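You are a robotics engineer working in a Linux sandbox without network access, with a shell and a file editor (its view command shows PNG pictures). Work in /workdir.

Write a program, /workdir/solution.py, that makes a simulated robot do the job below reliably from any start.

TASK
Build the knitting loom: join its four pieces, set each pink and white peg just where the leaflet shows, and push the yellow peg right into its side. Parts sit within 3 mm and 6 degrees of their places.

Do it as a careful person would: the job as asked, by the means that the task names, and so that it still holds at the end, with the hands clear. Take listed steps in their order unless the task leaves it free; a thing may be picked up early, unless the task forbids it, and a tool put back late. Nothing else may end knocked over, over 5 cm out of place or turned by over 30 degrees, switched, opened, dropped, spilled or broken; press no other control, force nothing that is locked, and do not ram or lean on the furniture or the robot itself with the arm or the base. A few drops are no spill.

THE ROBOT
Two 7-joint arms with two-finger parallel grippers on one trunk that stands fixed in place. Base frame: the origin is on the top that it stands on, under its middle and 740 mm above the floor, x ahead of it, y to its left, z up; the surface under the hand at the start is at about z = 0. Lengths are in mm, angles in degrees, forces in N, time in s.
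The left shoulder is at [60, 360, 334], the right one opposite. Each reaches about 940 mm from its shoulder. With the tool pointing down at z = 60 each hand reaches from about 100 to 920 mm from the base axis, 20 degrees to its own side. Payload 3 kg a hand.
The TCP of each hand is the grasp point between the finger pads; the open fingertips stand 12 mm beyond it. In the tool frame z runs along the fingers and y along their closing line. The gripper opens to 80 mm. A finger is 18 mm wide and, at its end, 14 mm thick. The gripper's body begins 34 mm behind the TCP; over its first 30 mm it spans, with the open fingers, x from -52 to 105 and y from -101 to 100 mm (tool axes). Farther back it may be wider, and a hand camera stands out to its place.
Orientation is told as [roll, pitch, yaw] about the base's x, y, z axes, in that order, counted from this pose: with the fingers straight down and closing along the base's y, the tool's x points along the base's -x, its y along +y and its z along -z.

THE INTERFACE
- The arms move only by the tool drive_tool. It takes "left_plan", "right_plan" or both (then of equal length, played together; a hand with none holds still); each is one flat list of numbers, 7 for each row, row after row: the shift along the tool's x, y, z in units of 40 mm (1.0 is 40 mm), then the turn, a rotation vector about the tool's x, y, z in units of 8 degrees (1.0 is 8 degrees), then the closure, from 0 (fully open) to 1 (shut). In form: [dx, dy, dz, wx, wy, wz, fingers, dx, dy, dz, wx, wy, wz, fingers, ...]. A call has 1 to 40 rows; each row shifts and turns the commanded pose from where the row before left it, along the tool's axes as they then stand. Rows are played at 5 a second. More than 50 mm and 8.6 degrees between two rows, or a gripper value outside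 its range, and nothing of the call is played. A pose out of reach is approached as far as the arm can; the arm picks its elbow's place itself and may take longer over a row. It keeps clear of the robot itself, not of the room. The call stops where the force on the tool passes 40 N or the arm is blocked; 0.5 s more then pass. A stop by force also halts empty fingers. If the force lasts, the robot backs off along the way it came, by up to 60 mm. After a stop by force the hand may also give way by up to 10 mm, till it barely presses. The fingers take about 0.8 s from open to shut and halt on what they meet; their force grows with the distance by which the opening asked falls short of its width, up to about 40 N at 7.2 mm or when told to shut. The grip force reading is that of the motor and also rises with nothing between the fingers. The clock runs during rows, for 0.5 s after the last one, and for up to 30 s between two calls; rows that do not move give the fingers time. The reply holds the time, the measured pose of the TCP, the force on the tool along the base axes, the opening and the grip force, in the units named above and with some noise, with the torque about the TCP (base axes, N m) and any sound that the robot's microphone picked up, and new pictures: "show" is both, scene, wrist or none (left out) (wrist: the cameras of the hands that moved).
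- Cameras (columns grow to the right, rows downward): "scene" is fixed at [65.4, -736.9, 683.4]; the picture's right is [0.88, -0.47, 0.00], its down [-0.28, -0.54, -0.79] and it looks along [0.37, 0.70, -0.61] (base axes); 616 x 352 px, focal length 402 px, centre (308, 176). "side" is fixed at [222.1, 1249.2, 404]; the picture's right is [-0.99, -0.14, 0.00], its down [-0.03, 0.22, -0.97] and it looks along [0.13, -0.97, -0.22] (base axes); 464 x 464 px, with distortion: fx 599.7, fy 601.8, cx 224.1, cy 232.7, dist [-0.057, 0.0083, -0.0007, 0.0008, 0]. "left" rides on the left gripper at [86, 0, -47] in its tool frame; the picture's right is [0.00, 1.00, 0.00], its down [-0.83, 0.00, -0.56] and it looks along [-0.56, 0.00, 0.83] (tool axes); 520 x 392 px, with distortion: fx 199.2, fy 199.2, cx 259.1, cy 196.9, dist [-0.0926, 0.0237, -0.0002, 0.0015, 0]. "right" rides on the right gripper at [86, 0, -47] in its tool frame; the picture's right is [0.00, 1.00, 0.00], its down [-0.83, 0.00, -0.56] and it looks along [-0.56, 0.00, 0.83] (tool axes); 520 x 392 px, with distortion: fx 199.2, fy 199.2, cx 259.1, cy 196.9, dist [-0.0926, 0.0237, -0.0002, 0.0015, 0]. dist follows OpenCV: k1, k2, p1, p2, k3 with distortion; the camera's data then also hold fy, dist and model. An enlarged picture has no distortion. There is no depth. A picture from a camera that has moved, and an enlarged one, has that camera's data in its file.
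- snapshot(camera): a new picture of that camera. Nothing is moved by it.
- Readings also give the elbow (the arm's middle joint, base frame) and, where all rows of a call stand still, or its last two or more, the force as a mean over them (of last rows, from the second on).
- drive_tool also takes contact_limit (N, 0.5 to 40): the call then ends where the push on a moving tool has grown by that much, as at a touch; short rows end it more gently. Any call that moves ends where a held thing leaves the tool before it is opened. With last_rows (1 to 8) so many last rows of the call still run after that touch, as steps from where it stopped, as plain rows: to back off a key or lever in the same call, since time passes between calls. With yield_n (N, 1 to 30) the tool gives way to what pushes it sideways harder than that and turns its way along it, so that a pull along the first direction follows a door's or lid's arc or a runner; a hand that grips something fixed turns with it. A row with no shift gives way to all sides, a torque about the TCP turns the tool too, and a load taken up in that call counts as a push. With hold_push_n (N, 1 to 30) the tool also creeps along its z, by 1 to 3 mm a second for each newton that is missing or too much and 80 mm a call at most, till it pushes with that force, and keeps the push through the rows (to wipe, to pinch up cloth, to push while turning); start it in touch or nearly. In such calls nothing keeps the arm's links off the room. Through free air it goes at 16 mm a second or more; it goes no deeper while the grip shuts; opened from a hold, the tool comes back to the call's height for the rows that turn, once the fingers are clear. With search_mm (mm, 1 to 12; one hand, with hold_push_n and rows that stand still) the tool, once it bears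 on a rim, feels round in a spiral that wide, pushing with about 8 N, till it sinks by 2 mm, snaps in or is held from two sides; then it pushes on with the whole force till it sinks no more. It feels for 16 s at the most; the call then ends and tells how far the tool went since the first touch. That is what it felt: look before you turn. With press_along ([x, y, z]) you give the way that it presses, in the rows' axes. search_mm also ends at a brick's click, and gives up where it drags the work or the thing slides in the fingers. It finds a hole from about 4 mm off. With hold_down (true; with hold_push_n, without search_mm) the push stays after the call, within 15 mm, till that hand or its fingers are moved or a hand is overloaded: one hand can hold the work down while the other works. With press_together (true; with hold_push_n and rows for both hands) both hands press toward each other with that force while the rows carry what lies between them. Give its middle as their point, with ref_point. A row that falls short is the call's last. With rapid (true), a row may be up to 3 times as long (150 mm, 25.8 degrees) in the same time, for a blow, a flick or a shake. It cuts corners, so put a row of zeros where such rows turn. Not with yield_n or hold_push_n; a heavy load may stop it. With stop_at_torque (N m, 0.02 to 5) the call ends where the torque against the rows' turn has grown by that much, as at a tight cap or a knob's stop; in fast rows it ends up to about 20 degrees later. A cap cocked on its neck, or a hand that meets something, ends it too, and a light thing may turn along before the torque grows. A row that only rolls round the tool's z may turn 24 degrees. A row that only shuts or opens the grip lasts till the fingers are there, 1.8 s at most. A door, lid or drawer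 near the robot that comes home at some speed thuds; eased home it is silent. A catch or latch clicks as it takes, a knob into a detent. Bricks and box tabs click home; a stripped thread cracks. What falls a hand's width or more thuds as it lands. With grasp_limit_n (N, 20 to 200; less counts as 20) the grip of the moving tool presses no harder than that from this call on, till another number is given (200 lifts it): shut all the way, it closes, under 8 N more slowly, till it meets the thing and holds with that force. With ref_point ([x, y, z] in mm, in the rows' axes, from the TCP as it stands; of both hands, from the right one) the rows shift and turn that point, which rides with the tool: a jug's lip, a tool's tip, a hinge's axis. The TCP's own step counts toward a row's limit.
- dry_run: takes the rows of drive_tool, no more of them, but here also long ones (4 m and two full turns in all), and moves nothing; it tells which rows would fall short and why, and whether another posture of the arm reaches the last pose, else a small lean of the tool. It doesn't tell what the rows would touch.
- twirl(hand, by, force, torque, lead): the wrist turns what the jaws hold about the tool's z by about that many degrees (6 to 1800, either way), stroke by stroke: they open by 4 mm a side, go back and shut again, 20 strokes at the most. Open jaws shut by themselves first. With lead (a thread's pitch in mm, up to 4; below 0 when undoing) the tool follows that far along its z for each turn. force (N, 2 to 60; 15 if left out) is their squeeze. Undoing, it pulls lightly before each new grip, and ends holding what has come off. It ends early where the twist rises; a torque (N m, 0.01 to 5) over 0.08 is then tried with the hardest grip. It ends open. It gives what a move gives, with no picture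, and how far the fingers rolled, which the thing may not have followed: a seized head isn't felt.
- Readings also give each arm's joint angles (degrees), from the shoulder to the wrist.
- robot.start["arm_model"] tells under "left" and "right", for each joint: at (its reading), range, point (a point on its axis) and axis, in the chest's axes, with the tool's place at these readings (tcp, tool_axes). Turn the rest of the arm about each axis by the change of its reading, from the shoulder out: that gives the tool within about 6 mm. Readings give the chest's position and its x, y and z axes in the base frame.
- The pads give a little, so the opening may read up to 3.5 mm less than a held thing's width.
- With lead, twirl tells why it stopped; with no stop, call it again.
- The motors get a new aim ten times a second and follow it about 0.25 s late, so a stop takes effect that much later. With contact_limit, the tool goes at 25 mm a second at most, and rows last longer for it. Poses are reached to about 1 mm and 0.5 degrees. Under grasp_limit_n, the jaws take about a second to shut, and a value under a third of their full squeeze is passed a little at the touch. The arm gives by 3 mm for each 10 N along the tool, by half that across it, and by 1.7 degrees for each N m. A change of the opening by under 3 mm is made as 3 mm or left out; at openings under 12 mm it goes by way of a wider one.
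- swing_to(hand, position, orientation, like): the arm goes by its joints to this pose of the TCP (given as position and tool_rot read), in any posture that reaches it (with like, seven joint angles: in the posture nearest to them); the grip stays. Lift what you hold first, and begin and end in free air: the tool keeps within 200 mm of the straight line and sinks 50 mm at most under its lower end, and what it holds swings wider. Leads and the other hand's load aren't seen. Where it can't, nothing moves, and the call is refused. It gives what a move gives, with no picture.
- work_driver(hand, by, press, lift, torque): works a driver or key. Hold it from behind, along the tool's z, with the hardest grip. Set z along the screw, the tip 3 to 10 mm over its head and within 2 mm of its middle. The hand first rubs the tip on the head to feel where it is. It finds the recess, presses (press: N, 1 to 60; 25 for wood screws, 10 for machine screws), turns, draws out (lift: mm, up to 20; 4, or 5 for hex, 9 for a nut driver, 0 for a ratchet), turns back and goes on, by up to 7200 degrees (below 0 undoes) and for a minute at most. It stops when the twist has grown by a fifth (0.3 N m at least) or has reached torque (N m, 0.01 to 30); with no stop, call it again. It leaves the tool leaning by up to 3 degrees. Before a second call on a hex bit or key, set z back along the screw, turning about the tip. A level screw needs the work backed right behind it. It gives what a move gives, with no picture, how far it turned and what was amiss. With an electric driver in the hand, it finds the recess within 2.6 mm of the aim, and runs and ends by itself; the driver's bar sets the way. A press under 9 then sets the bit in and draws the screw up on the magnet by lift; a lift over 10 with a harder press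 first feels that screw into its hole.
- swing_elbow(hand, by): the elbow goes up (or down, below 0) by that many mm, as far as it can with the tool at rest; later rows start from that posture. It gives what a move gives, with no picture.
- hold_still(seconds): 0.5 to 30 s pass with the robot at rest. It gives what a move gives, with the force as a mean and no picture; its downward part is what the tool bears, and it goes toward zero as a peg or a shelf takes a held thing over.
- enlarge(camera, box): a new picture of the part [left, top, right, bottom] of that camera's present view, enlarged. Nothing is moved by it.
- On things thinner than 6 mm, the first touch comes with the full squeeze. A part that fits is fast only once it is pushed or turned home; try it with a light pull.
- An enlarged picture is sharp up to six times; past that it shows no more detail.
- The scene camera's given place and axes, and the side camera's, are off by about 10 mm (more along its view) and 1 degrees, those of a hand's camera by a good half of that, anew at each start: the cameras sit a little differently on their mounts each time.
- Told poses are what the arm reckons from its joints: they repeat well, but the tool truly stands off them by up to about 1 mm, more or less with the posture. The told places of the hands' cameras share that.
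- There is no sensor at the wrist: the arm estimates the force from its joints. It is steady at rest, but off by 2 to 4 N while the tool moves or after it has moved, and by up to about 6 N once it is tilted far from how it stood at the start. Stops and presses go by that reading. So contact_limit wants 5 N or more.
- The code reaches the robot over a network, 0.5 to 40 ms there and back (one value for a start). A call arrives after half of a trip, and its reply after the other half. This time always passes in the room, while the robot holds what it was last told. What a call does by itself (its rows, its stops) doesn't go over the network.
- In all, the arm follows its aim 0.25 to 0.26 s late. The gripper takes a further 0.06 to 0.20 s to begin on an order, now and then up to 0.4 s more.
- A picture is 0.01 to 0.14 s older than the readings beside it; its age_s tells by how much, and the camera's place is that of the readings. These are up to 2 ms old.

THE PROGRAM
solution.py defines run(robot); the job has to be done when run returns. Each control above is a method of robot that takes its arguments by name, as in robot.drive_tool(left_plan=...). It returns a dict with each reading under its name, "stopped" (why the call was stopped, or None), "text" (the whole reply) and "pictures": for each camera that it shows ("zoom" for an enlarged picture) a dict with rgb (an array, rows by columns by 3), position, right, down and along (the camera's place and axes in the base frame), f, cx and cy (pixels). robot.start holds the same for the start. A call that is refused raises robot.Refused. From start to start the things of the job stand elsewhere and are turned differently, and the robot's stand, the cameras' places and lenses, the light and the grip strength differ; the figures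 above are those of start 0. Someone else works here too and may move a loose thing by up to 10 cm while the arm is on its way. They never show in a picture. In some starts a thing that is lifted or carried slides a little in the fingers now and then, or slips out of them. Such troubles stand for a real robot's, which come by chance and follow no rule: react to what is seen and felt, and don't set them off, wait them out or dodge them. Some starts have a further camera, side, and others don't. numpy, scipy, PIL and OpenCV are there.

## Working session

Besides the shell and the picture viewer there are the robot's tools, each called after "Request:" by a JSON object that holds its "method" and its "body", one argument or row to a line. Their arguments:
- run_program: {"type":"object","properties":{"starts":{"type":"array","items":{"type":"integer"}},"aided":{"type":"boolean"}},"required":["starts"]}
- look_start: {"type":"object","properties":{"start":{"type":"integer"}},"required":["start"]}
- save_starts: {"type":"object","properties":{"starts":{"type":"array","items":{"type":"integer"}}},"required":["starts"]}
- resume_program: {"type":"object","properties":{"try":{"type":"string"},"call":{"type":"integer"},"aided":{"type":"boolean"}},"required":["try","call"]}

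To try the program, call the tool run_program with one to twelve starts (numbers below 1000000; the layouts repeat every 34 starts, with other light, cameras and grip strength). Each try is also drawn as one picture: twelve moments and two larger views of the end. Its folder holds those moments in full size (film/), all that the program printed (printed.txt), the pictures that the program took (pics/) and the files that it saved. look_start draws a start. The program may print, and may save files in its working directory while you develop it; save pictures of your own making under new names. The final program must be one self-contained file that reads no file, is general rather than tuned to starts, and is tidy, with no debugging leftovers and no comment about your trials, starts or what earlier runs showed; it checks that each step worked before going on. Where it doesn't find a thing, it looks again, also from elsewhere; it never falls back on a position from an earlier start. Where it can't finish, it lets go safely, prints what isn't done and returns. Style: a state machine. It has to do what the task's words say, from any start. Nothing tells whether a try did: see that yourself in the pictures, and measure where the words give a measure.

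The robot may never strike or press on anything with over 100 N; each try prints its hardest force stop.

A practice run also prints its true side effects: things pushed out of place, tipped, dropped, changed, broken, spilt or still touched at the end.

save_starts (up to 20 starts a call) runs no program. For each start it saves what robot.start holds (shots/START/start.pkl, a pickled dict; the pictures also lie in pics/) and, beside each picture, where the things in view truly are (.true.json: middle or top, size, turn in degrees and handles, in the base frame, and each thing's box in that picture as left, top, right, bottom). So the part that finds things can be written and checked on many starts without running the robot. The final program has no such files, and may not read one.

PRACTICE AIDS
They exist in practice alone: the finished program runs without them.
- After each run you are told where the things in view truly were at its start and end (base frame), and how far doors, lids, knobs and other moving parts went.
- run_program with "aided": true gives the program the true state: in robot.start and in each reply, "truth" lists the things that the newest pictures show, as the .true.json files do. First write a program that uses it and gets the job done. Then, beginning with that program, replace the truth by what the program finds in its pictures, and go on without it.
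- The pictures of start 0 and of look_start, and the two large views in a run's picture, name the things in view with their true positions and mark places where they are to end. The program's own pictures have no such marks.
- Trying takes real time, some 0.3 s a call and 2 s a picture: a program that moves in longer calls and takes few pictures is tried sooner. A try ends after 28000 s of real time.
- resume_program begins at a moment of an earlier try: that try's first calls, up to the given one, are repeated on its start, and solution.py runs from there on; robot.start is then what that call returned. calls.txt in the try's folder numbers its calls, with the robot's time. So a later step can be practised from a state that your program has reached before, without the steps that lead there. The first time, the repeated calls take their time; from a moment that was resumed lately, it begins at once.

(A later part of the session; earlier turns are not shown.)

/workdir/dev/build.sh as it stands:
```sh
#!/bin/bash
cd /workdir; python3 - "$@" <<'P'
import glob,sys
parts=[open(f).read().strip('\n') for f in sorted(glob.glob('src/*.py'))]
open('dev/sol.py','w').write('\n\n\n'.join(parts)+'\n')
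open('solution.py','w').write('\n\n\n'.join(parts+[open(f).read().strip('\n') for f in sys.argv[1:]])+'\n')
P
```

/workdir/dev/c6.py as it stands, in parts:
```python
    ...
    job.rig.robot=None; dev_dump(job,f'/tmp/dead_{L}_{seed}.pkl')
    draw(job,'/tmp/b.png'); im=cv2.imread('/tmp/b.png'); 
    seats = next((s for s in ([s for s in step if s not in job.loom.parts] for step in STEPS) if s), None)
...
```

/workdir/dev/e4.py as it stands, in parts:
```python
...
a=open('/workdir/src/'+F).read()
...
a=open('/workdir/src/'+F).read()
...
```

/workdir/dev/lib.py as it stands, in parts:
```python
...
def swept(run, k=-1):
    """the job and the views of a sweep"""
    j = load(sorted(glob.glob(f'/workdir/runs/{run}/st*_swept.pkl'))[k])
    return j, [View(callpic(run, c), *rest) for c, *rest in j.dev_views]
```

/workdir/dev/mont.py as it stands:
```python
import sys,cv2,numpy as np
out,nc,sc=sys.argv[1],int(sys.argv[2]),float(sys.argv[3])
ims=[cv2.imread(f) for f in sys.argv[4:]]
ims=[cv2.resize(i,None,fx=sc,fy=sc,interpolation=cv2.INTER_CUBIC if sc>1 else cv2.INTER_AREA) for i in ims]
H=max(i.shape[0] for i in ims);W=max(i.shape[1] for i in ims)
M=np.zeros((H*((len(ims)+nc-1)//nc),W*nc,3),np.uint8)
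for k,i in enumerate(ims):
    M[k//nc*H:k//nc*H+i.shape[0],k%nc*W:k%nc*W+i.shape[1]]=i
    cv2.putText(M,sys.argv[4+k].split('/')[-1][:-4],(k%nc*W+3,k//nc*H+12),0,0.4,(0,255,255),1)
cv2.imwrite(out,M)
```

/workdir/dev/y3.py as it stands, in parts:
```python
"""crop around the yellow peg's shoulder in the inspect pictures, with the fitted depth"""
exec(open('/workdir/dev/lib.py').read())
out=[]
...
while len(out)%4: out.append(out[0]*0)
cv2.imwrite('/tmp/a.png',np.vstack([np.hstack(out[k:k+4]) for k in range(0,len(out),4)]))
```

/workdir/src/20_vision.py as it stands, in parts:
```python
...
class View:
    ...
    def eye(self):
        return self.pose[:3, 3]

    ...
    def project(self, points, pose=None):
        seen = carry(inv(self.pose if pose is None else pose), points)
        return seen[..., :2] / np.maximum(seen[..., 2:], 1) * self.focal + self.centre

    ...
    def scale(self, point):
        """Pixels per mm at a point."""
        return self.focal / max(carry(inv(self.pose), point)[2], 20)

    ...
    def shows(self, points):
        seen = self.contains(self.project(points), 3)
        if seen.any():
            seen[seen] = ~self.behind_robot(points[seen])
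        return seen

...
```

```bash
cd /workdir && sed -n 330,620p src/70_job.py; cat dev/tail.py dev/lib.py
```

```text
        view = task.arm.look(np.vstack([task.thing.bounds] + [host.bounds for host in berth.hosts]))
        if berth.hosts:
            self.locate_loom(view, berth.hosts)
        self.refit(task.thing, view, 6, berth)
        if berth.hosts and not self.loom.engaged(berth, task.thing):
            raise Trouble(f"the {task.thing.name} is not in its seat")
        if berth.seat and (not berth.hosts or self.loom.misfit(berth.seat, task.thing) < SEATED):
            self.loom.take(berth.seat, task.thing)
            self.loom.settle()
        if len(self.loom.parts) > self.most_seated:
            self.most_seated, self.setbacks = len(self.loom.parts), 0
        self.side_hole_sought &= berth.seat != "purple bar"
        return State.CHOOSE

    # -------- ending

    def inspect(self):
        """Looks at the finished loom from all round until each part has been seen in its seat."""
        doubts = {seat: [] for seat in KINDS}
        for turn in (-55, 125, -145, 35):
            view = doubts and self.view_from(raised(self.loom.site, 20)[:3, 3], yaw_of(self.loom.site) + turn,
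                                             np.vstack([thing.bounds for thing in self.loom.parts.values()]))
            if view:
                self.locate_loom(view)
                for seat in list(doubts):
                    self.examine(seat, view, doubts)
        for seat in set(doubts) - set(PIECES):
            peg = self.loom.parts.pop(seat)
            peg.pose = (doubts[seat] or [peg.pose])[0]
        if not all(doubts.values()):
            raise Trouble(f"not seen in their seats: {', '.join(doubts)}")
        return State.CHOOSE if len(self.loom.parts) < len(KINDS) else State.PARK

    def examine(self, seat, view, doubts):
        """Lifts the doubt about a part that is seen in its seat, or notes where else it is seen."""
        thing = self.loom.parts[seat]
        fit = self.fit_resting(thing, view, 4, self.loom.berth(seat))
        if fit.quality > FAIR and self.loom.misfit(seat, replace(thing, pose=fit.pose)) < SEATED:
            del doubts[seat]
        elif fit.quality > FAIR:
            doubts[seat].append(fit.pose)

    def recover(self):
        """Puts down what a hand still holds, or what has stuck to a pad, and starts afresh from new pictures."""
        task = self.task
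        if task:
            self.failures[task.arm, task.grasp, task.berth.seat] += 1
            for _ in range(3):
                if self.held is not None and task.arm.width > 5:
                    self.put_back()
                self.let_go()
                task.arm.grip(0)
                if task.arm.width < 5:
                    break
                self.held = inv(task.grasp.pose)
        self.task = None
        return State.SURVEY if self.setbacks < MOST_SETBACKS else State.PARK

    def put_back(self):
        """Takes the held thing to a place of rest, unless it is in its berth by now."""
        arm, thing, berth = self.task.arm, self.task.thing, self.task.berth
        thing.pose = inv(arm.drift) @ arm.pose @ self.held
        if self.loom.engaged(berth, thing):
            return
        if berth.hosts and apart(thing.pose, berth.pose) < 30:
            arm.try_move(shifted(arm.pose, 20 * berth.pose[:3, 2]), step=5)
        goal = self.planner.resting_place(self.task) @ inv(self.held)
        way = self.planner.room([thing]).route(arm, arm.pose, raised(goal, 30), arm.width, (thing.shape, self.held))
        if not way or arm.try_move(*way):
            goal = raised(arm.pose, -carry(arm.pose @ self.held, thing.shape.bounds)[:, 2].min())
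        arm.try_move(goal, step=4, contact_limit=TOUCH)

    def park(self):
        self.clear_away(*self.rig.arms)
        return State.END

    # -------- what the states share: moving

    def travel(self, arm, goal, load=None):
        self.make_room(arm, goal)
        way = self.planner.room([load] if load else []).route(arm, arm.pose, goal, arm.width,
                                                              load and (load.shape, self.held))
        if not way:
            raise Trouble(f"the {arm.name} hand has no clear way")
        arm.move(*way)

    def can_travel(self, arm, goal):
        self.make_room(arm, goal)
        way = self.planner.room().route(arm, arm.pose, goal, arm.width)
        return bool(way) and arm.can_follow(way)

    def make_room(self, arm, *goals):
        """Parks the other arm, farther round if this one has to work near its shoulder."""
        other = arm.other
        self.clear_away(other)
        if other.parked == other.PARKING and any(apart(goal, frame(*other.base)) < 280 for goal in goals):
            other.perch(other.FAR_PARKING)

    def clear_away(self, *arms):
        """Takes arms up, in from the wall and out to their own sides."""
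        arms = [arm for arm in arms if not arm.parked]
        for arm in arms:
            bearing, _, z, *turns = arm.stance(arm.pose)
            high = arm.pose_at([bearing, 400, 380, *turns])
            way = self.clutter and self.planner.room().route(arm, arm.pose, high, arm.width)
            arm.try_move(*(way or [raised(arm.pose, max(0, 380 - z)), high]))
        for arm in arms[::-1]:
            arm.perch(arm.PARKING)

    def tool_for(self, pose):
        """The tool's pose that brings the held thing to this pose."""
        return self.task.arm.drift @ pose @ inv(self.held)

    def nudge(self, pose):
        """Moves the held thing toward a pose; a small step is cut short, as sticking joints tend to overshoot it."""
        arm = self.task.arm
        step = untwist(inv(arm.pose) @ self.tool_for(pose))
        arm.move(arm.pose @ twist(step - np.clip(0.4 * step, -0.4, 0.4)), step=3)

    def push(self, distance):
        """Moves the held thing along its berth, gently, and stops at a touch."""
        arm = self.task.arm
        arm.try_move(shifted(arm.pose, -distance * self.task.berth.pose[:3, 2]), step=1.5, contact_limit=TOUCH)
        self.check_grip()

    def line_up(self, target):
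        """Steers the held thing to a pose in its berth's frame; gives the height that it has then."""
        berth = self.task.berth
        for tries_left in range(4, -1, -1):
            pose = self.measure()
            miss = carry(pose, berth.mouths) - carry(target, berth.mouths)
            near = np.abs(miss[:, :2]).max() < (0.5 if self.task.thing.shape is PEG else 0.3)
            if not tries_left or (near and np.abs(miss[:, 2]).max() < 1.2):
                return pose[2, 3]
            self.nudge(berth.pose @ target)

    def let_go(self):
        """Opens the fingers and rises; a peg that clings to a pad is first freed by rocking the hand."""
        thing, arm, opening = self.task.thing, self.task.arm, self.task.grasp.opening
        held, self.held, level, width = self.held, None, arm.pose, arm.width
        arm.grip(opening)
        play = (opening - width) / 2
        for rock in (8, 10, 12) if held is not None and width > 5 else ():
            thing.pose = inv(arm.drift) @ level @ held
            aside = self.offside(thing, play) if thing.shape is PEG else 0
            if abs(aside) < max(play / 2, 1):
                break
            rocked = [level @ frame(pitch=rock), level @ frame(pitch=-rock), level]
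            level = level @ frame(y=0.7 * aside)
            arm.try_move(*rocked, level, contact_limit=2 * TOUCH)
        arm.try_move(raised(level, 72), step=20)

    def check_grip(self):
        task = self.task
        width = PEG_LENGTH if task.grasp in ENDWAYS_GRASPS else 12 if task.thing.shape is PEG else 31
        if abs(task.arm.width - width + 0.5) > 4:
            raise Trouble(f"the {task.thing.name} is not in the grip")

    # -------- what the states share: seeing

    def view_from(self, point, bearing, bounds):
        """A picture of a point and what is round it from about this bearing; None if no hand can get there."""
        choices = vantages(self.planner.room(), self.rig.arms, point, bearing)
        for _, arm, tool in sorted(choices, key=lambda choice: choice[0] + 30 * bool(choice[1].parked))[:6]:
            if self.can_travel(arm, tool):
                self.travel(arm, tool)
                return arm.look(bounds)
        return None

    def fit_resting(self, thing, view, reach, berth=None):
        """Fits a thing that rests on the table or in a rack, or a peg that sits in a berth."""
        guess, slack, axes = thing.pose, ON_TABLE, np.eye(4)
        if thing.shape is not PEG:
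            guess = levelled(thing.pose)
        elif berth and berth.hosts:
            guess, slack, axes = berth.pose, (1, 1, 4, 1, 1, 0.1), berth.pose
        elif thing.upright:
            slack = (*ON_TABLE[:5], 0.1)
        others = [other for other in neighbours(thing, self.things) if other.shape is not CRADLE]
        return fit_shape(thing.shape, [thing.colour], guess, [view], slack, reach, others, axes)

    def refit(self, thing, view, reach, berth=None, least=FAIR):
        """Finds a thing that is not held where it should be, give or take `reach`, unless it is out of sight."""
        fit = self.fit_resting(thing, view, reach, berth)
        if fit.sought > 25:
            if fit.quality < least:
                raise Trouble(f"the {thing.name} is not where it was")
            thing.pose = fit.pose if thing.shape is PEG else levelled(fit.pose)
        return thing.pose

    def lies_reversed(self, thing, view):
        """Whether a lying peg turns out to have its head at the other end; its pose is then put right."""
        if thing.shape is not PEG or thing.upright:
            return False
        pose, own = thing.pose, self.fit_resting(thing, view, 6)
        thing.pose = end_for_end(pose)
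        other = self.fit_resting(thing, view, 6)
        better = other.quality > max(own.quality + 0.1, FAIR)
        thing.pose = other.pose if better else pose
        return better

    def locate_loom(self, view, hosts=()):
        """Finds the loom as a whole, and then some of its pieces one by one."""
        self.loom.square_up()
        if not any(self.locate(self.loom.pieces, view, reach) for reach in (8, 20)):
            raise Trouble("the loom is not where it was")
        for host in hosts:
            self.locate([host], view, 2)

    def locate(self, pieces, view, reach):
        """Finds some of the loom's pieces, as one body; tells whether they were seen."""
        group = Group([replace(piece, pose=levelled(piece.pose)) for piece in pieces])
        others = [thing for thing in self.things if thing not in pieces
                  and any(neighbours(piece, [thing]) for piece in pieces)]
        slack = (reach / 2, reach / 2, 0.7, 0.4, 0.4, reach / 2)
        fit = max((fit_shape(group, {piece.colour for piece in pieces}, np.eye(4), [view], slack, span, others)
                   for span in (reach, 0)), key=lambda fit: fit.quality)
        if fit.quality > 0.4:
            for piece, level in zip(pieces, group.things):
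                piece.pose = fit.pose @ level.pose
            self.loom.settle()
        return fit.quality > 0.4

    def locate_load(self, view):
        """Finds the held thing in the fingers; tells whether it was seen.

        Its pose at gripping stays the guess for later pictures, unless it has clearly slipped.
        While the loom hides most of it, it is taken to sit in the fingers as it did before.
        """
        thing, best = self.task.thing, POOR
        thing.pose = view.tool @ self.held
        gripped, others = view.tool @ self.gripped, neighbours(thing, self.loom.parts.values())
        for sunk, slack, reach, doubt in SLIPS:
            if best < 1 - doubt:
                fit = fit_shape(thing.shape, [thing.colour], raised(gripped, -sunk), [view], slack, reach, others,
                                view.tool)
                if fit.sought < 33 and not doubt:
                    return True
                if fit.quality - doubt > best and (fit.quality > FAIR or not doubt):
                    best, thing.pose, self.held = fit.quality - doubt, fit.pose, inv(view.tool) @ fit.pose
                    self.gripped = self.held if doubt else self.gripped
        return best > POOR

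    def offside(self, peg, play):
        """How far along the closing line a peg has followed one of the fingers as they opened by `play` each."""
        view = self.task.arm.look(peg.bounds)
        across, others = view.tool[:3, 1], neighbours(peg, self.loom.parts.values())
        fit = max((fit_shape(PEG, [peg.colour], shifted(peg.pose, side * play * across), [view], (2, 2, 2, 4, 4, 4), 3,
                             others, view.tool) for side in (0, -1, 1)), key=lambda fit: fit.quality)
        return across @ (carry(fit.pose, PEG.middle) - peg.place) if fit.quality > POOR else 0.0

    def wide_look(self):
        task, arm = self.task, self.task.arm
        return arm.look(np.vstack([carry(arm.pose @ self.held, task.thing.shape.bounds)]
                                  + [host.bounds for host in task.berth.hosts]))

    def close_look(self):
        task, arm = self.task, self.task.arm
        eye = carry(arm.pose, MOUNT[:3, 3])
        mouth = min(carry(task.berth.pose @ frame(z=task.berth.depth), task.berth.mouths),
                    key=lambda mouth: norm(mouth - eye))
        load = carry(arm.pose @ self.held, PEG.bounds) if task.thing.shape is PEG else cube(mouth + [0, 0, 12], 12)
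        return arm.look(np.vstack([cube(mouth, 24), load]))

    def measure(self):
        """The held thing's pose in its berth's frame, from a close picture if that shows enough of the loom."""
        berth, found = self.task.berth, False
        if berth.seat != YELLOW:
            view = self.close_look()
            self.locate_load(view)
            found = self.locate(berth.hosts, view, 2.5)
        if not found:
            view = self.wide_look()
            self.locate_load(view)
            self.locate_loom(view, berth.hosts)
        return inv(berth.pose) @ self.task.thing.pose


def run(robot):
    Job(robot).run()
import resource, pickle, os, time, io, traceback
np.set_printoptions(precision=2, suppress=True, linewidth=200)
class DEV: calls = 0; state = ''; log = None; job = None; n = 0; t0 = time.time()
def say(*a):
    DEV.log.write(' '.join(str(round(float(x), 2)) if isinstance(x, float) else str(x) for x in a) + '\n'); DEV.log.flush()
_G = {k: v for k, v in globals().items() if isinstance(v, (type, Prism, Turned))}
for _n in ('BAR_GRASPS', 'BEND_GRASPS', 'UPRIGHT_GRASPS', 'LYING_GRASPS', 'CRADLE_GRASPS', 'ENDWAYS_GRASPS'):
    for _k, _g in enumerate(globals()[_n]): _G[f'{_n}{_k}'] = _g
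_ID = {id(v): k for k, v in _G.items()}
def dev_dump(job, name):
    class P(pickle.Pickler):
        def persistent_id(s, o): return 'robot' if o is job.rig.robot else _ID.get(id(o))
    keep = job.rig.readings; job.rig.readings = {k: v for k, v in keep.items() if k != 'pictures'}
    P(open(name, 'wb')).dump((job, DEV.calls, DEV.state)); job.rig.readings = keep
def dev_load(name, robot):
    class U(pickle.Unpickler):
        def persistent_load(s, k): return robot if k == 'robot' else _G[k]
    return U(open(name, 'rb')).load()
_call = Rig.call
def call(self, control, **a):
    DEV.calls += 1
    r = _call(self, control, **a)
    if r.get('stopped') or r.get('sound'): say('    !', DEV.calls, control, (r.get('stopped') or '')[:90], r.get('sound') or '', [(r.get(h + '_position'), r.get(h + '_wrist_force')) for h in ('right', 'left') if h + '_plan' in a])
    if control == 'dry_run' and 'every' not in r['text']: say('    dry', r['text'][:200])
    return r
Rig.call = call
_fit = fit_shape
def fit_shape(shape, colours, guess, views, slack, reach, others=(), axes=np.eye(4)):
    f = _fit(shape, colours, guess, views, slack, reach, others, axes)
    if len(views) == 1 and DEV.state != 'survey':
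        v = views[0]; sc = 1.5
        if not hasattr(v, 'im'): v.im = cv2.resize(v.rgb[..., ::-1], None, fx=sc, fy=sc, interpolation=cv2.INTER_CUBIC); v.nm = f'd{DEV.calls:04d}_{DEV.state}.jpg'
        c = visible_contour(v, shape, f.pose, others)
        for u in v.project(carry(f.pose, c.points)): cv2.circle(v.im, tuple(int(x) for x in np.clip(((u+.5)*sc-.5)*16, -1e6, 1e6)), 14, (0, 0, 255), -1, cv2.LINE_AA, 4)
        for m in f.matches:
            for u, e in zip(m.pixels, m.misses(f.pose)):
                if abs(e) < .9: cv2.circle(v.im, tuple(int(x) for x in ((u+.5)*sc-.5)*16), 16, (0, 255, 0), -1, cv2.LINE_AA, 4)
        cv2.imwrite(v.nm, v.im)
        mid = carry(guess, shape.middle); d = axes[:3, :3].T @ (carry(f.pose, shape.middle) - mid)
        say('      fit', DEV.calls, type(shape).__name__[0], '+'.join(sorted(colours)), 'r', reach, 'q', f.quality, 'n', sum(m.sought for m in f.matches), d, axes[:3, :3].T @ untwist(f.pose @ inv(guess))[3:])
    return f
_measure = Job.measure
def measure(self):
    p = _measure(self); say('    meas', untwist(p), 'F', self.task.arm.force, 'w', self.task.arm.width); return p
Job.measure = measure
def _wrap(name):
    f = getattr(Job, name)
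    def g(self):
        DEV.state = name
        if name in ('choose', 'fetch', 'recover', 'inspect', 'carry'): dev_dump(self, f'st{DEV.calls:04d}_{name}.pkl')
        say(name.upper(), 'call', DEV.calls, 'clock', self.rig.readings['clock'], 'real', round(time.time() - DEV.t0))
        try: r = f(self)
        except Trouble as t: say('  TROUBLE', t); print('call', DEV.calls, end=' '); raise
        t = self.task
        if name == 'choose' and t:
            st = t.arm.stance
            say('  task', t.thing.name, t.origin[:3, 3].round(), '->', t.berth.seat or 'spot', t.berth.pose[:3, 3].round(), t.arm.name, 'cost', t.cost, 'pick', st(t.pick).round(), 'put', st(t.berth.pose @ t.grasp.pose).round())
        if name == 'plan_site': say('  site', self.loom.site[:2, 3], yaw_of(self.loom.site))
        if name == 'survey':
            say('  found', dict(Counter(x.colour + ('' if x.shape is PEG else '_f') for x in self.things)), 'lying', sum(x.shape is PEG and not x.upright for x in self.things) - 1, 'seated', len(self.loom.parts), 'MB', resource.getrusage(0).ru_maxrss // 1024)
        if name == 'aim' and t.berth.seat == 'teal bar':
            a, b = map(open_socket, t.berth.hosts, BENDS); say('  gap error', norm(a - b) - 125.0, [wrap(yaw_of(h.pose) - yaw_of(t.berth.pose) - k) for h, k in zip(t.berth.hosts, (0, 180))])
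        return r
    setattr(Job, name, g)
for _s in State:
    if _s is not State.END: _wrap(_s.name.lower())
_take = Loom.take
def take(self, seat, thing):
    if DEV.state == 'check' and seat != 'purple bar': say('  seated', seat, 'misfit', self.misfit(seat, thing), carry(inv(self.berth(seat).pose), thing.pose[:3, 3]))
    _take(self, seat, thing)
Loom.take = take
_try = Arm.try_move
def try_move(self, *p, **k):
    if DEV.state == 'release' and k.get('contact_limit'): say('  rock')
    return _try(self, *p, **k)
Arm.try_move = try_move
_shc = side_hole_contrast
def side_hole_contrast(v, p):
    c = _shc(v, p); say('  side hole contrast', c); return c
_picture = Arm.picture
def picture(self, box):
    v = _picture(self, box); v.call = DEV.calls; return v
Arm.picture = picture
_sweep = Job.sweep
def sweep(self, shift):
    views = _sweep(self, shift)
    self.dev_views = [(v.call, v.camera, v.reading, v.width, v.robot_balls) for v in views]
    dev_dump(self, f'st{DEV.calls:04d}_swept.pkl'); del self.dev_views
    return views
Job.sweep = sweep
MOST_SETBACKS = 3
def run(robot):
    DEV.log = open('log.txt', 'w')
    if 'arm_model' in robot.start and robot.start['clock'] == 0: job = Job(robot)
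    else:
        words = open('/workdir/dev/resume.txt').read().split()
        job, DEV.calls, state = dev_load(words[0], robot); job.__dict__.setdefault('history', [])
        if len(words) > 1: globals()['MOST_TASKS'] = len(job.history) + int(words[1])
        if len(words) > 2: exec(open(words[2]).read(), globals())
        job.rig.readings.update(robot.start)
        first = getattr(Job, state); sv = Job.survey
        def once(self): Job.survey = sv; return first(self)
        Job.survey = once
    try: job.run()
    except Exception: say(traceback.format_exc()); raise
    print('tasks', len(job.history), 'setbacks', sum(1 for l in open('log.txt') if 'TROUBLE' in l), 'calls', DEV.calls, 'clock', job.rig.readings['clock'], 'real', round(time.time() - DEV.t0))
Camera.mount = MOUNT
import sys, json, glob, os
from PIL import Image
exec(open('/workdir/dev/sol.py').read()); exec(open('/workdir/dev/tail.py').read())
DEV.log = sys.stdout; DEV.state = 'survey'
def pic(path):
    d = json.load(open(path[:-4] + '.json')); d['rgb'] = np.array(Image.open(path).convert('RGB')); return d
def load(name):
    class U(pickle.Unpickler):
        def persistent_load(s, k): return None if k == 'robot' else _G[k]
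        def find_class(s, m, n): return globals()[n] if m == '<run_path>' else super().find_class(m, n)
    return U(open(name, 'rb')).load()[0]
_PM = {}
def callpic(run, call):
    """the picture taken at a call of a run"""
    if run not in _PM:
        calls = [int(l.split()[0]) for l in open(f'/workdir/runs/{run}/calls.txt') if 'enlarge' in l]
        files = sorted(glob.glob(f'/workdir/runs/{run}/pics/*_zoom.png'), key=lambda f: int(os.path.basename(f).split('_')[0]))
        _PM[run] = dict(zip(calls[::-1], files[::-1]))
    return pic(_PM[run][call])
def before(run, call, state):
    fs = sorted(glob.glob(f'/workdir/runs/{run}/st*_{state}.pkl'))
    return load([x for x in fs if int(x.split('/st')[-1][:4]) < call][-1])
def swept(run, k=-1):
    """the job and the views of a sweep"""
    j = load(sorted(glob.glob(f'/workdir/runs/{run}/st*_swept.pkl'))[k])
    return j, [View(callpic(run, c), *rest) for c, *rest in j.dev_views]
```

```bash
cd /workdir && ls runs | tail -15; ls runs/051_start122/*.pkl; tail -30 runs/051_start122/log.txt | cut -c1-220; echo "/workdir/runs/051_start122/st0116_recover.pkl 0" > dev/resume.txt; bash dev/build.sh dev/tail.py
```

```text
048_start118
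048_start119
048_start120
049_start107
050_start107
051_start121
051_start122
051_start123
051_start126
051_start129
051_start130
051_start133
051_start134
052_start126
053_start129
runs/051_start122/st0053_choose.pkl
runs/051_start122/st0057_choose.pkl
runs/051_start122/st0058_fetch.pkl
runs/051_start122/st0065_carry.pkl
runs/051_start122/st0072_choose.pkl
runs/051_start122/st0075_choose.pkl
runs/051_start122/st0077_fetch.pkl
runs/051_start122/st0084_carry.pkl
runs/051_start122/st0104_choose.pkl
runs/051_start122/st0107_fetch.pkl
runs/051_start122/st0114_carry.pkl
runs/051_start122/st0116_recover.pkl
runs/051_start122/st0222_choose.pkl
runs/051_start122/st0222_recover.pkl
runs/051_start122/st0369_choose.pkl
runs/051_start122/st0369_recover.pkl
      fit 110 P teal r 6 q 0.94 n 266 [ 0.07  1.48 -0.29] [0.19 0.2  0.05]
      fit 113 P teal r 3 q 0.8 n 177 [-0.19 -0.11 -0.41] [-0.09  0.01 -0.15]
CARRY call 114 clock 179.2 real 391
AIM call 115 clock 187.6 real 400
      fit 116 P teal r 2 q 0.09 n 178 [-0.41 -0.14  0.19] [0.41 0.45 0.1 ]
      fit 116 P teal r 2 q 0.07 n 179 [0.5  0.55 0.67] [-0.29  0.63 -0.06]
      fit 116 P teal r 2 q 0.07 n 176 [ 0.09  0.14 -0.63] [ 0.55  0.82 -0.31]
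      fit 116 P teal r 2 q 0.06 n 194 [ 0.27  0.26 -0.47] [-0.21 -0.1  -0.1 ]
      fit 116 P teal r 9 q 0.16 n 193 [ 7.77  1.42 -2.59] [-1.64  5.   -0.48]
  TROUBLE the teal bend is not seen in the hand
RECOVER call 116 clock 187.6 real 401
    ! 118 drive_tool stopped in row 36 (right hand): the force on the tool passed its limit at 40 N (the readin  [([389.0, -446.4, 65.6], [-0.6, 0.5, 4.6])]
    ! 119 drive_tool stopped in row 2 (right hand): the force on the tool changed by as much as was asked; the   [([388.8, -446.7, 66.3], [0.7, 0.7, 1.1])]
SURVEY call 122 clock 202.1 real 416
  found {'teal_f': 2, 'wood_f': 3, 'purple_f': 1, 'pink': 7, 'white': 7, 'yellow': 1} lying 1 seated 2
SURVEY call 173 clock 232.8 real 592
  found {'teal_f': 2, 'wood_f': 3, 'purple_f': 1, 'pink': 7, 'white': 7, 'yellow': 1} lying 1 seated 2
CHOOSE call 222 clock 288.7 real 651
  TROUBLE no teal bend is to be seen
RECOVER call 222 clock 288.7 real 651
SURVEY call 222 clock 288.7 real 651
  found {'teal_f': 2, 'purple_f': 1, 'wood_f': 3, 'pink': 7, 'white': 7, 'yellow': 1} lying 1 seated 2
SURVEY call 271 clock 335.3 real 708
  found {'teal_f': 2, 'wood_f': 3, 'purple_f': 1, 'pink': 7, 'white': 7, 'yellow': 1} lying 1 seated 2
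SURVEY call 320 clock 385.2 real 766
  found {'teal_f': 2, 'wood_f': 3, 'purple_f': 1, 'pink': 7, 'white': 7, 'yellow': 1} lying 1 seated 2
CHOOSE call 369 clock 432.7 real 837
  TROUBLE no teal bend is to be seen
RECOVER call 369 clock 432.7 real 837
PARK call 369 clock 432.7 real 837
```

Request:
{"method": "resume_program", "body": {
  "try": "051_start122",
  "call": 116
}}

```text
start 122: the program ran to its end; ended at 283 s after 106 calls; force stops 1, the hardest at 54 N; side effects: none; picture: runs/054_start122/film.png
truly, at the start (base frame, mm): knitting loom bar middle [386.0, -310.0, 11.0], turned -61.0 degrees; knitting loom bar middle [249.0, -455.0, 11.0], turned 22.0 degrees; knitting loom bend middle [177.0, -169.0, 11.0], turned 91.0 degrees; knitting loom bend middle [380.0, -483.0, 11.0], turned -6.0 degrees; loom peg middle [180.0, 12.0, 26.0], turned -85.0 degrees; loom peg middle [222.0, -57.0, 26.0], turned 24.0 degrees; loom peg middle [192.0, 64.0, 26.0], turned 115.0 degrees; loom peg middle [373.0, -161.0, 26.0], turned -105.0 degrees; loom peg middle [369.0, 7.0, 36.0], turned -92.0 degrees; loom peg middle [426.0, -148.0, 26.0], turned -88.0 degrees; loom peg middle [552.0, -70.0, 26.0], turned -51.0 degrees; loom peg middle [121.0, -601.0, 26.0], turned -108.0 degrees; loom peg middle [176.0, -659.0, 26.0], turned -127.0 degrees; loom peg middle [313.0, -608.0, 36.0], turned -90.0 degrees; loom peg middle [313.0, -652.0, 36.0], turned -90.0 degrees; loom peg middle [357.0, -608.0, 36.0], turned -90.0 degrees
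truly, at the end (base frame, mm): knitting loom bar middle [376.0, 166.0, 11.0], turned -58.0 degrees; knitting loom bar middle [249.0, -455.0, 11.0], turned 22.0 degrees; knitting loom bend middle [466.0, 116.0, 11.0], turned -59.0 degrees; knitting loom bend middle [368.0, -451.0, 32.0], turned -142.0 degrees; loom peg middle [180.0, 12.0, 26.0], turned -85.0 degrees; loom peg middle [205.0, -44.0, 7.0], turned 52.0 degrees; loom peg middle [192.0, 64.0, 26.0], turned 115.0 degrees; loom peg middle [373.0, -161.0, 26.0], turned -105.0 degrees; loom peg middle [369.0, 7.0, 36.0], turned -92.0 degrees; loom peg middle [426.0, -148.0, 26.0], turned -88.0 degrees; loom peg middle [552.0, -70.0, 26.0], turned -51.0 degrees; loom peg middle [121.0, -601.0, 26.0], turned -108.0 degrees; loom peg middle [176.0, -659.0, 26.0], turned -127.0 degrees; loom peg middle [313.0, -608.0, 36.0], turned -90.0 degrees; loom peg middle [313.0, -652.0, 36.0], turned -90.0 degrees; loom peg middle [357.0, -608.0, 36.0], turned -90.0 degrees
Not done: left bend, teal bar, pink peg 1, white peg 1, pink peg 2, white peg 2, pink peg 3, white peg 3, pink peg 4, white peg 4, pink peg 5, white peg 5, pink peg 6, white peg 6, pink peg 7, white peg 7, yellow peg
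tasks 3 setbacks 0 calls 222 clock 283.4 real 195
```

```bash
cd /workdir && ls runs/054_start122 | head -30; cat > dev/f1.py <<'EOF'
exec(open('/workdir/dev/lib.py').read())
def crops(run, p, out, half=70):
    j, views = swept(run)
    ims = []
    for v in views:
        if v.shows(np.array([p])).all():
            c = v.project(np.array(p)); s = v.scale(np.array(p))
            M = np.array([[1, 0, 0], [0, 1, 0.]]) * (150 / (half * s)); M[:, 2] = 150 - M[0, 0] * c
            im = cv2.warpAffine(v.rgb[..., ::-1].copy(), M, (300, 300), flags=cv2.INTER_CUBIC)
            cv2.putText(im, f'{v.call} s{s:.2f} {v.eye.round()}', (2, 12), 0, .4, (0, 0, 255))
            ims.append(im)
    while len(ims) % 5: ims.append(np.zeros_like(ims[0]))
    cv2.imwrite(out, np.vstack([np.hstack(ims[k:k+5]) for k in range(0, len(ims), 5)]))
crops('054_start122', (368., -451, 30), '/tmp/a.png', 90)
crops('053_start129', (416., -255, 15), '/tmp/b.png', 90)
EOF
python dev/f1.py; python dev/mont.py /tmp/c.png 1 1 /tmp/a.png /tmp/b.png 2>&1 | tail -1; ls -la /tmp/a.png /tmp/b.png
```

```text
calls.txt
film
film.png
log.txt
pics
printed.txt
solution.py
st0116_recover.pkl
st0173_swept.pkl
st0222_choose.pkl
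st0222_swept.pkl
-rw-r--r-- 1 agent agent 1061738 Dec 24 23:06 /tmp/a.png
-rw-r--r-- 1 agent agent  527857 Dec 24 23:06 /tmp/b.pngTraceback (most recent call last):
  File "/workdir/dev/f1.py", line 14, in <module>
    crops('054_start122', (368., -451, 30), '/tmp/a.png', 90)
    ~~~~~^^^^^^^^^^^^^^^^^^^^^^^^^^^^^^^^^^^^^^^^^^^^^^^^^^^^
  File "/workdir/dev/f1.py", line 10, in crops
    cv2.putText(im, f'{v.call} s{s:.2f} {v.eye.round()}', (2, 12), 0, .4, (0, 0, 255))
                       ^^^^^^
AttributeError: 'View' object has no attribute 'call'. Did you mean: 'scale'?
```

View /tmp/a.png

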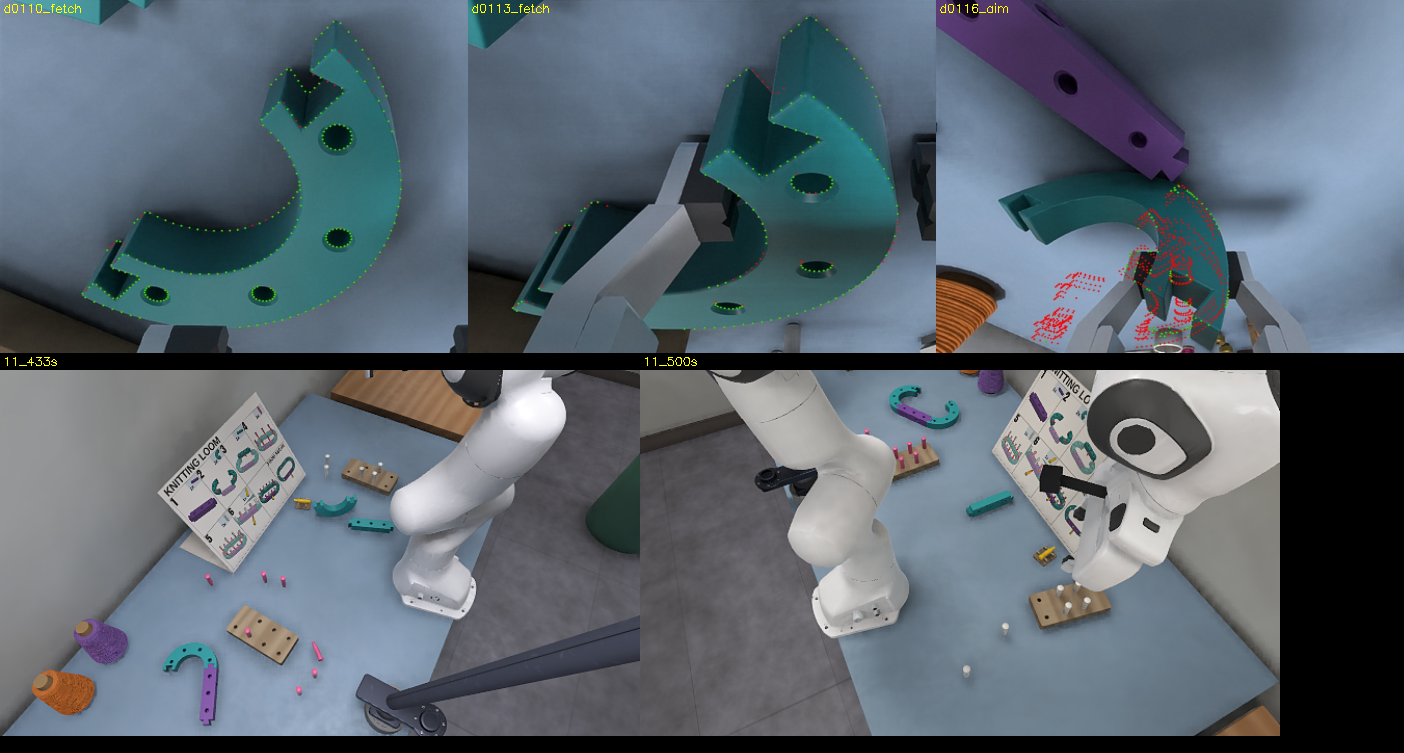

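View /tmp/b.png

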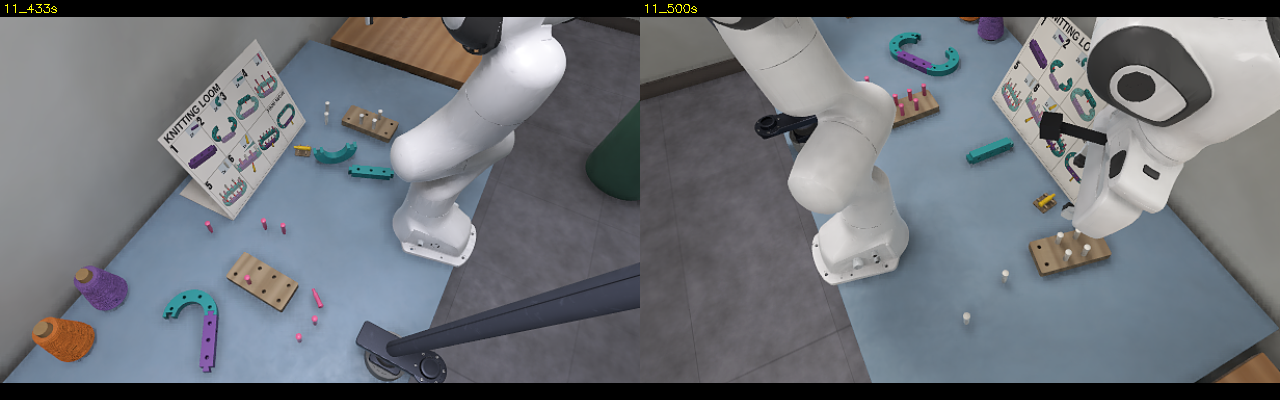

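View /workdir/runs/051_start122/d0116_aim.jpg

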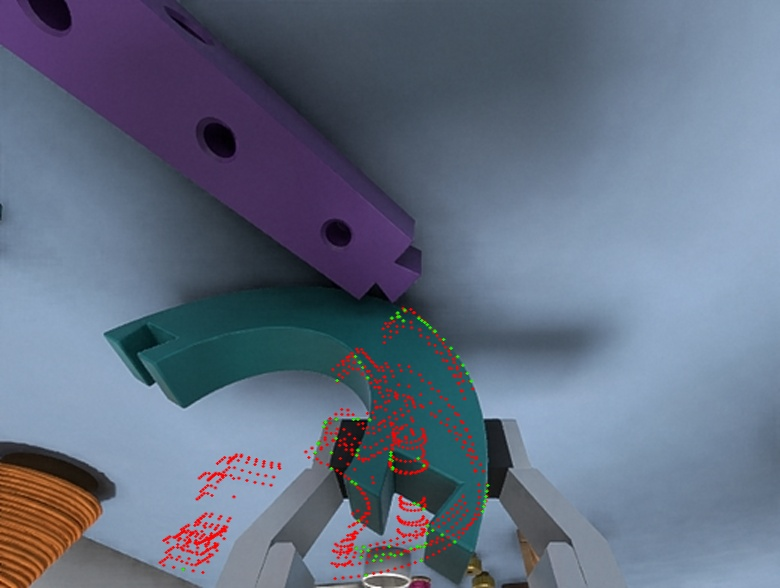

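```bash
cd /workdir && sed -i "s/{v.call} //" dev/f1.py && python dev/f1.py && python - <<'EOF'
import cv2, numpy as np
a, b = cv2.imread('/tmp/a.png'), cv2.imread('/tmp/b.png'); print(a.shape, b.shape)
cv2.imwrite('/tmp/c.png', np.vstack([a, b]))
EOF
```

```text
(600, 1500, 3) (600, 1500, 3)
```

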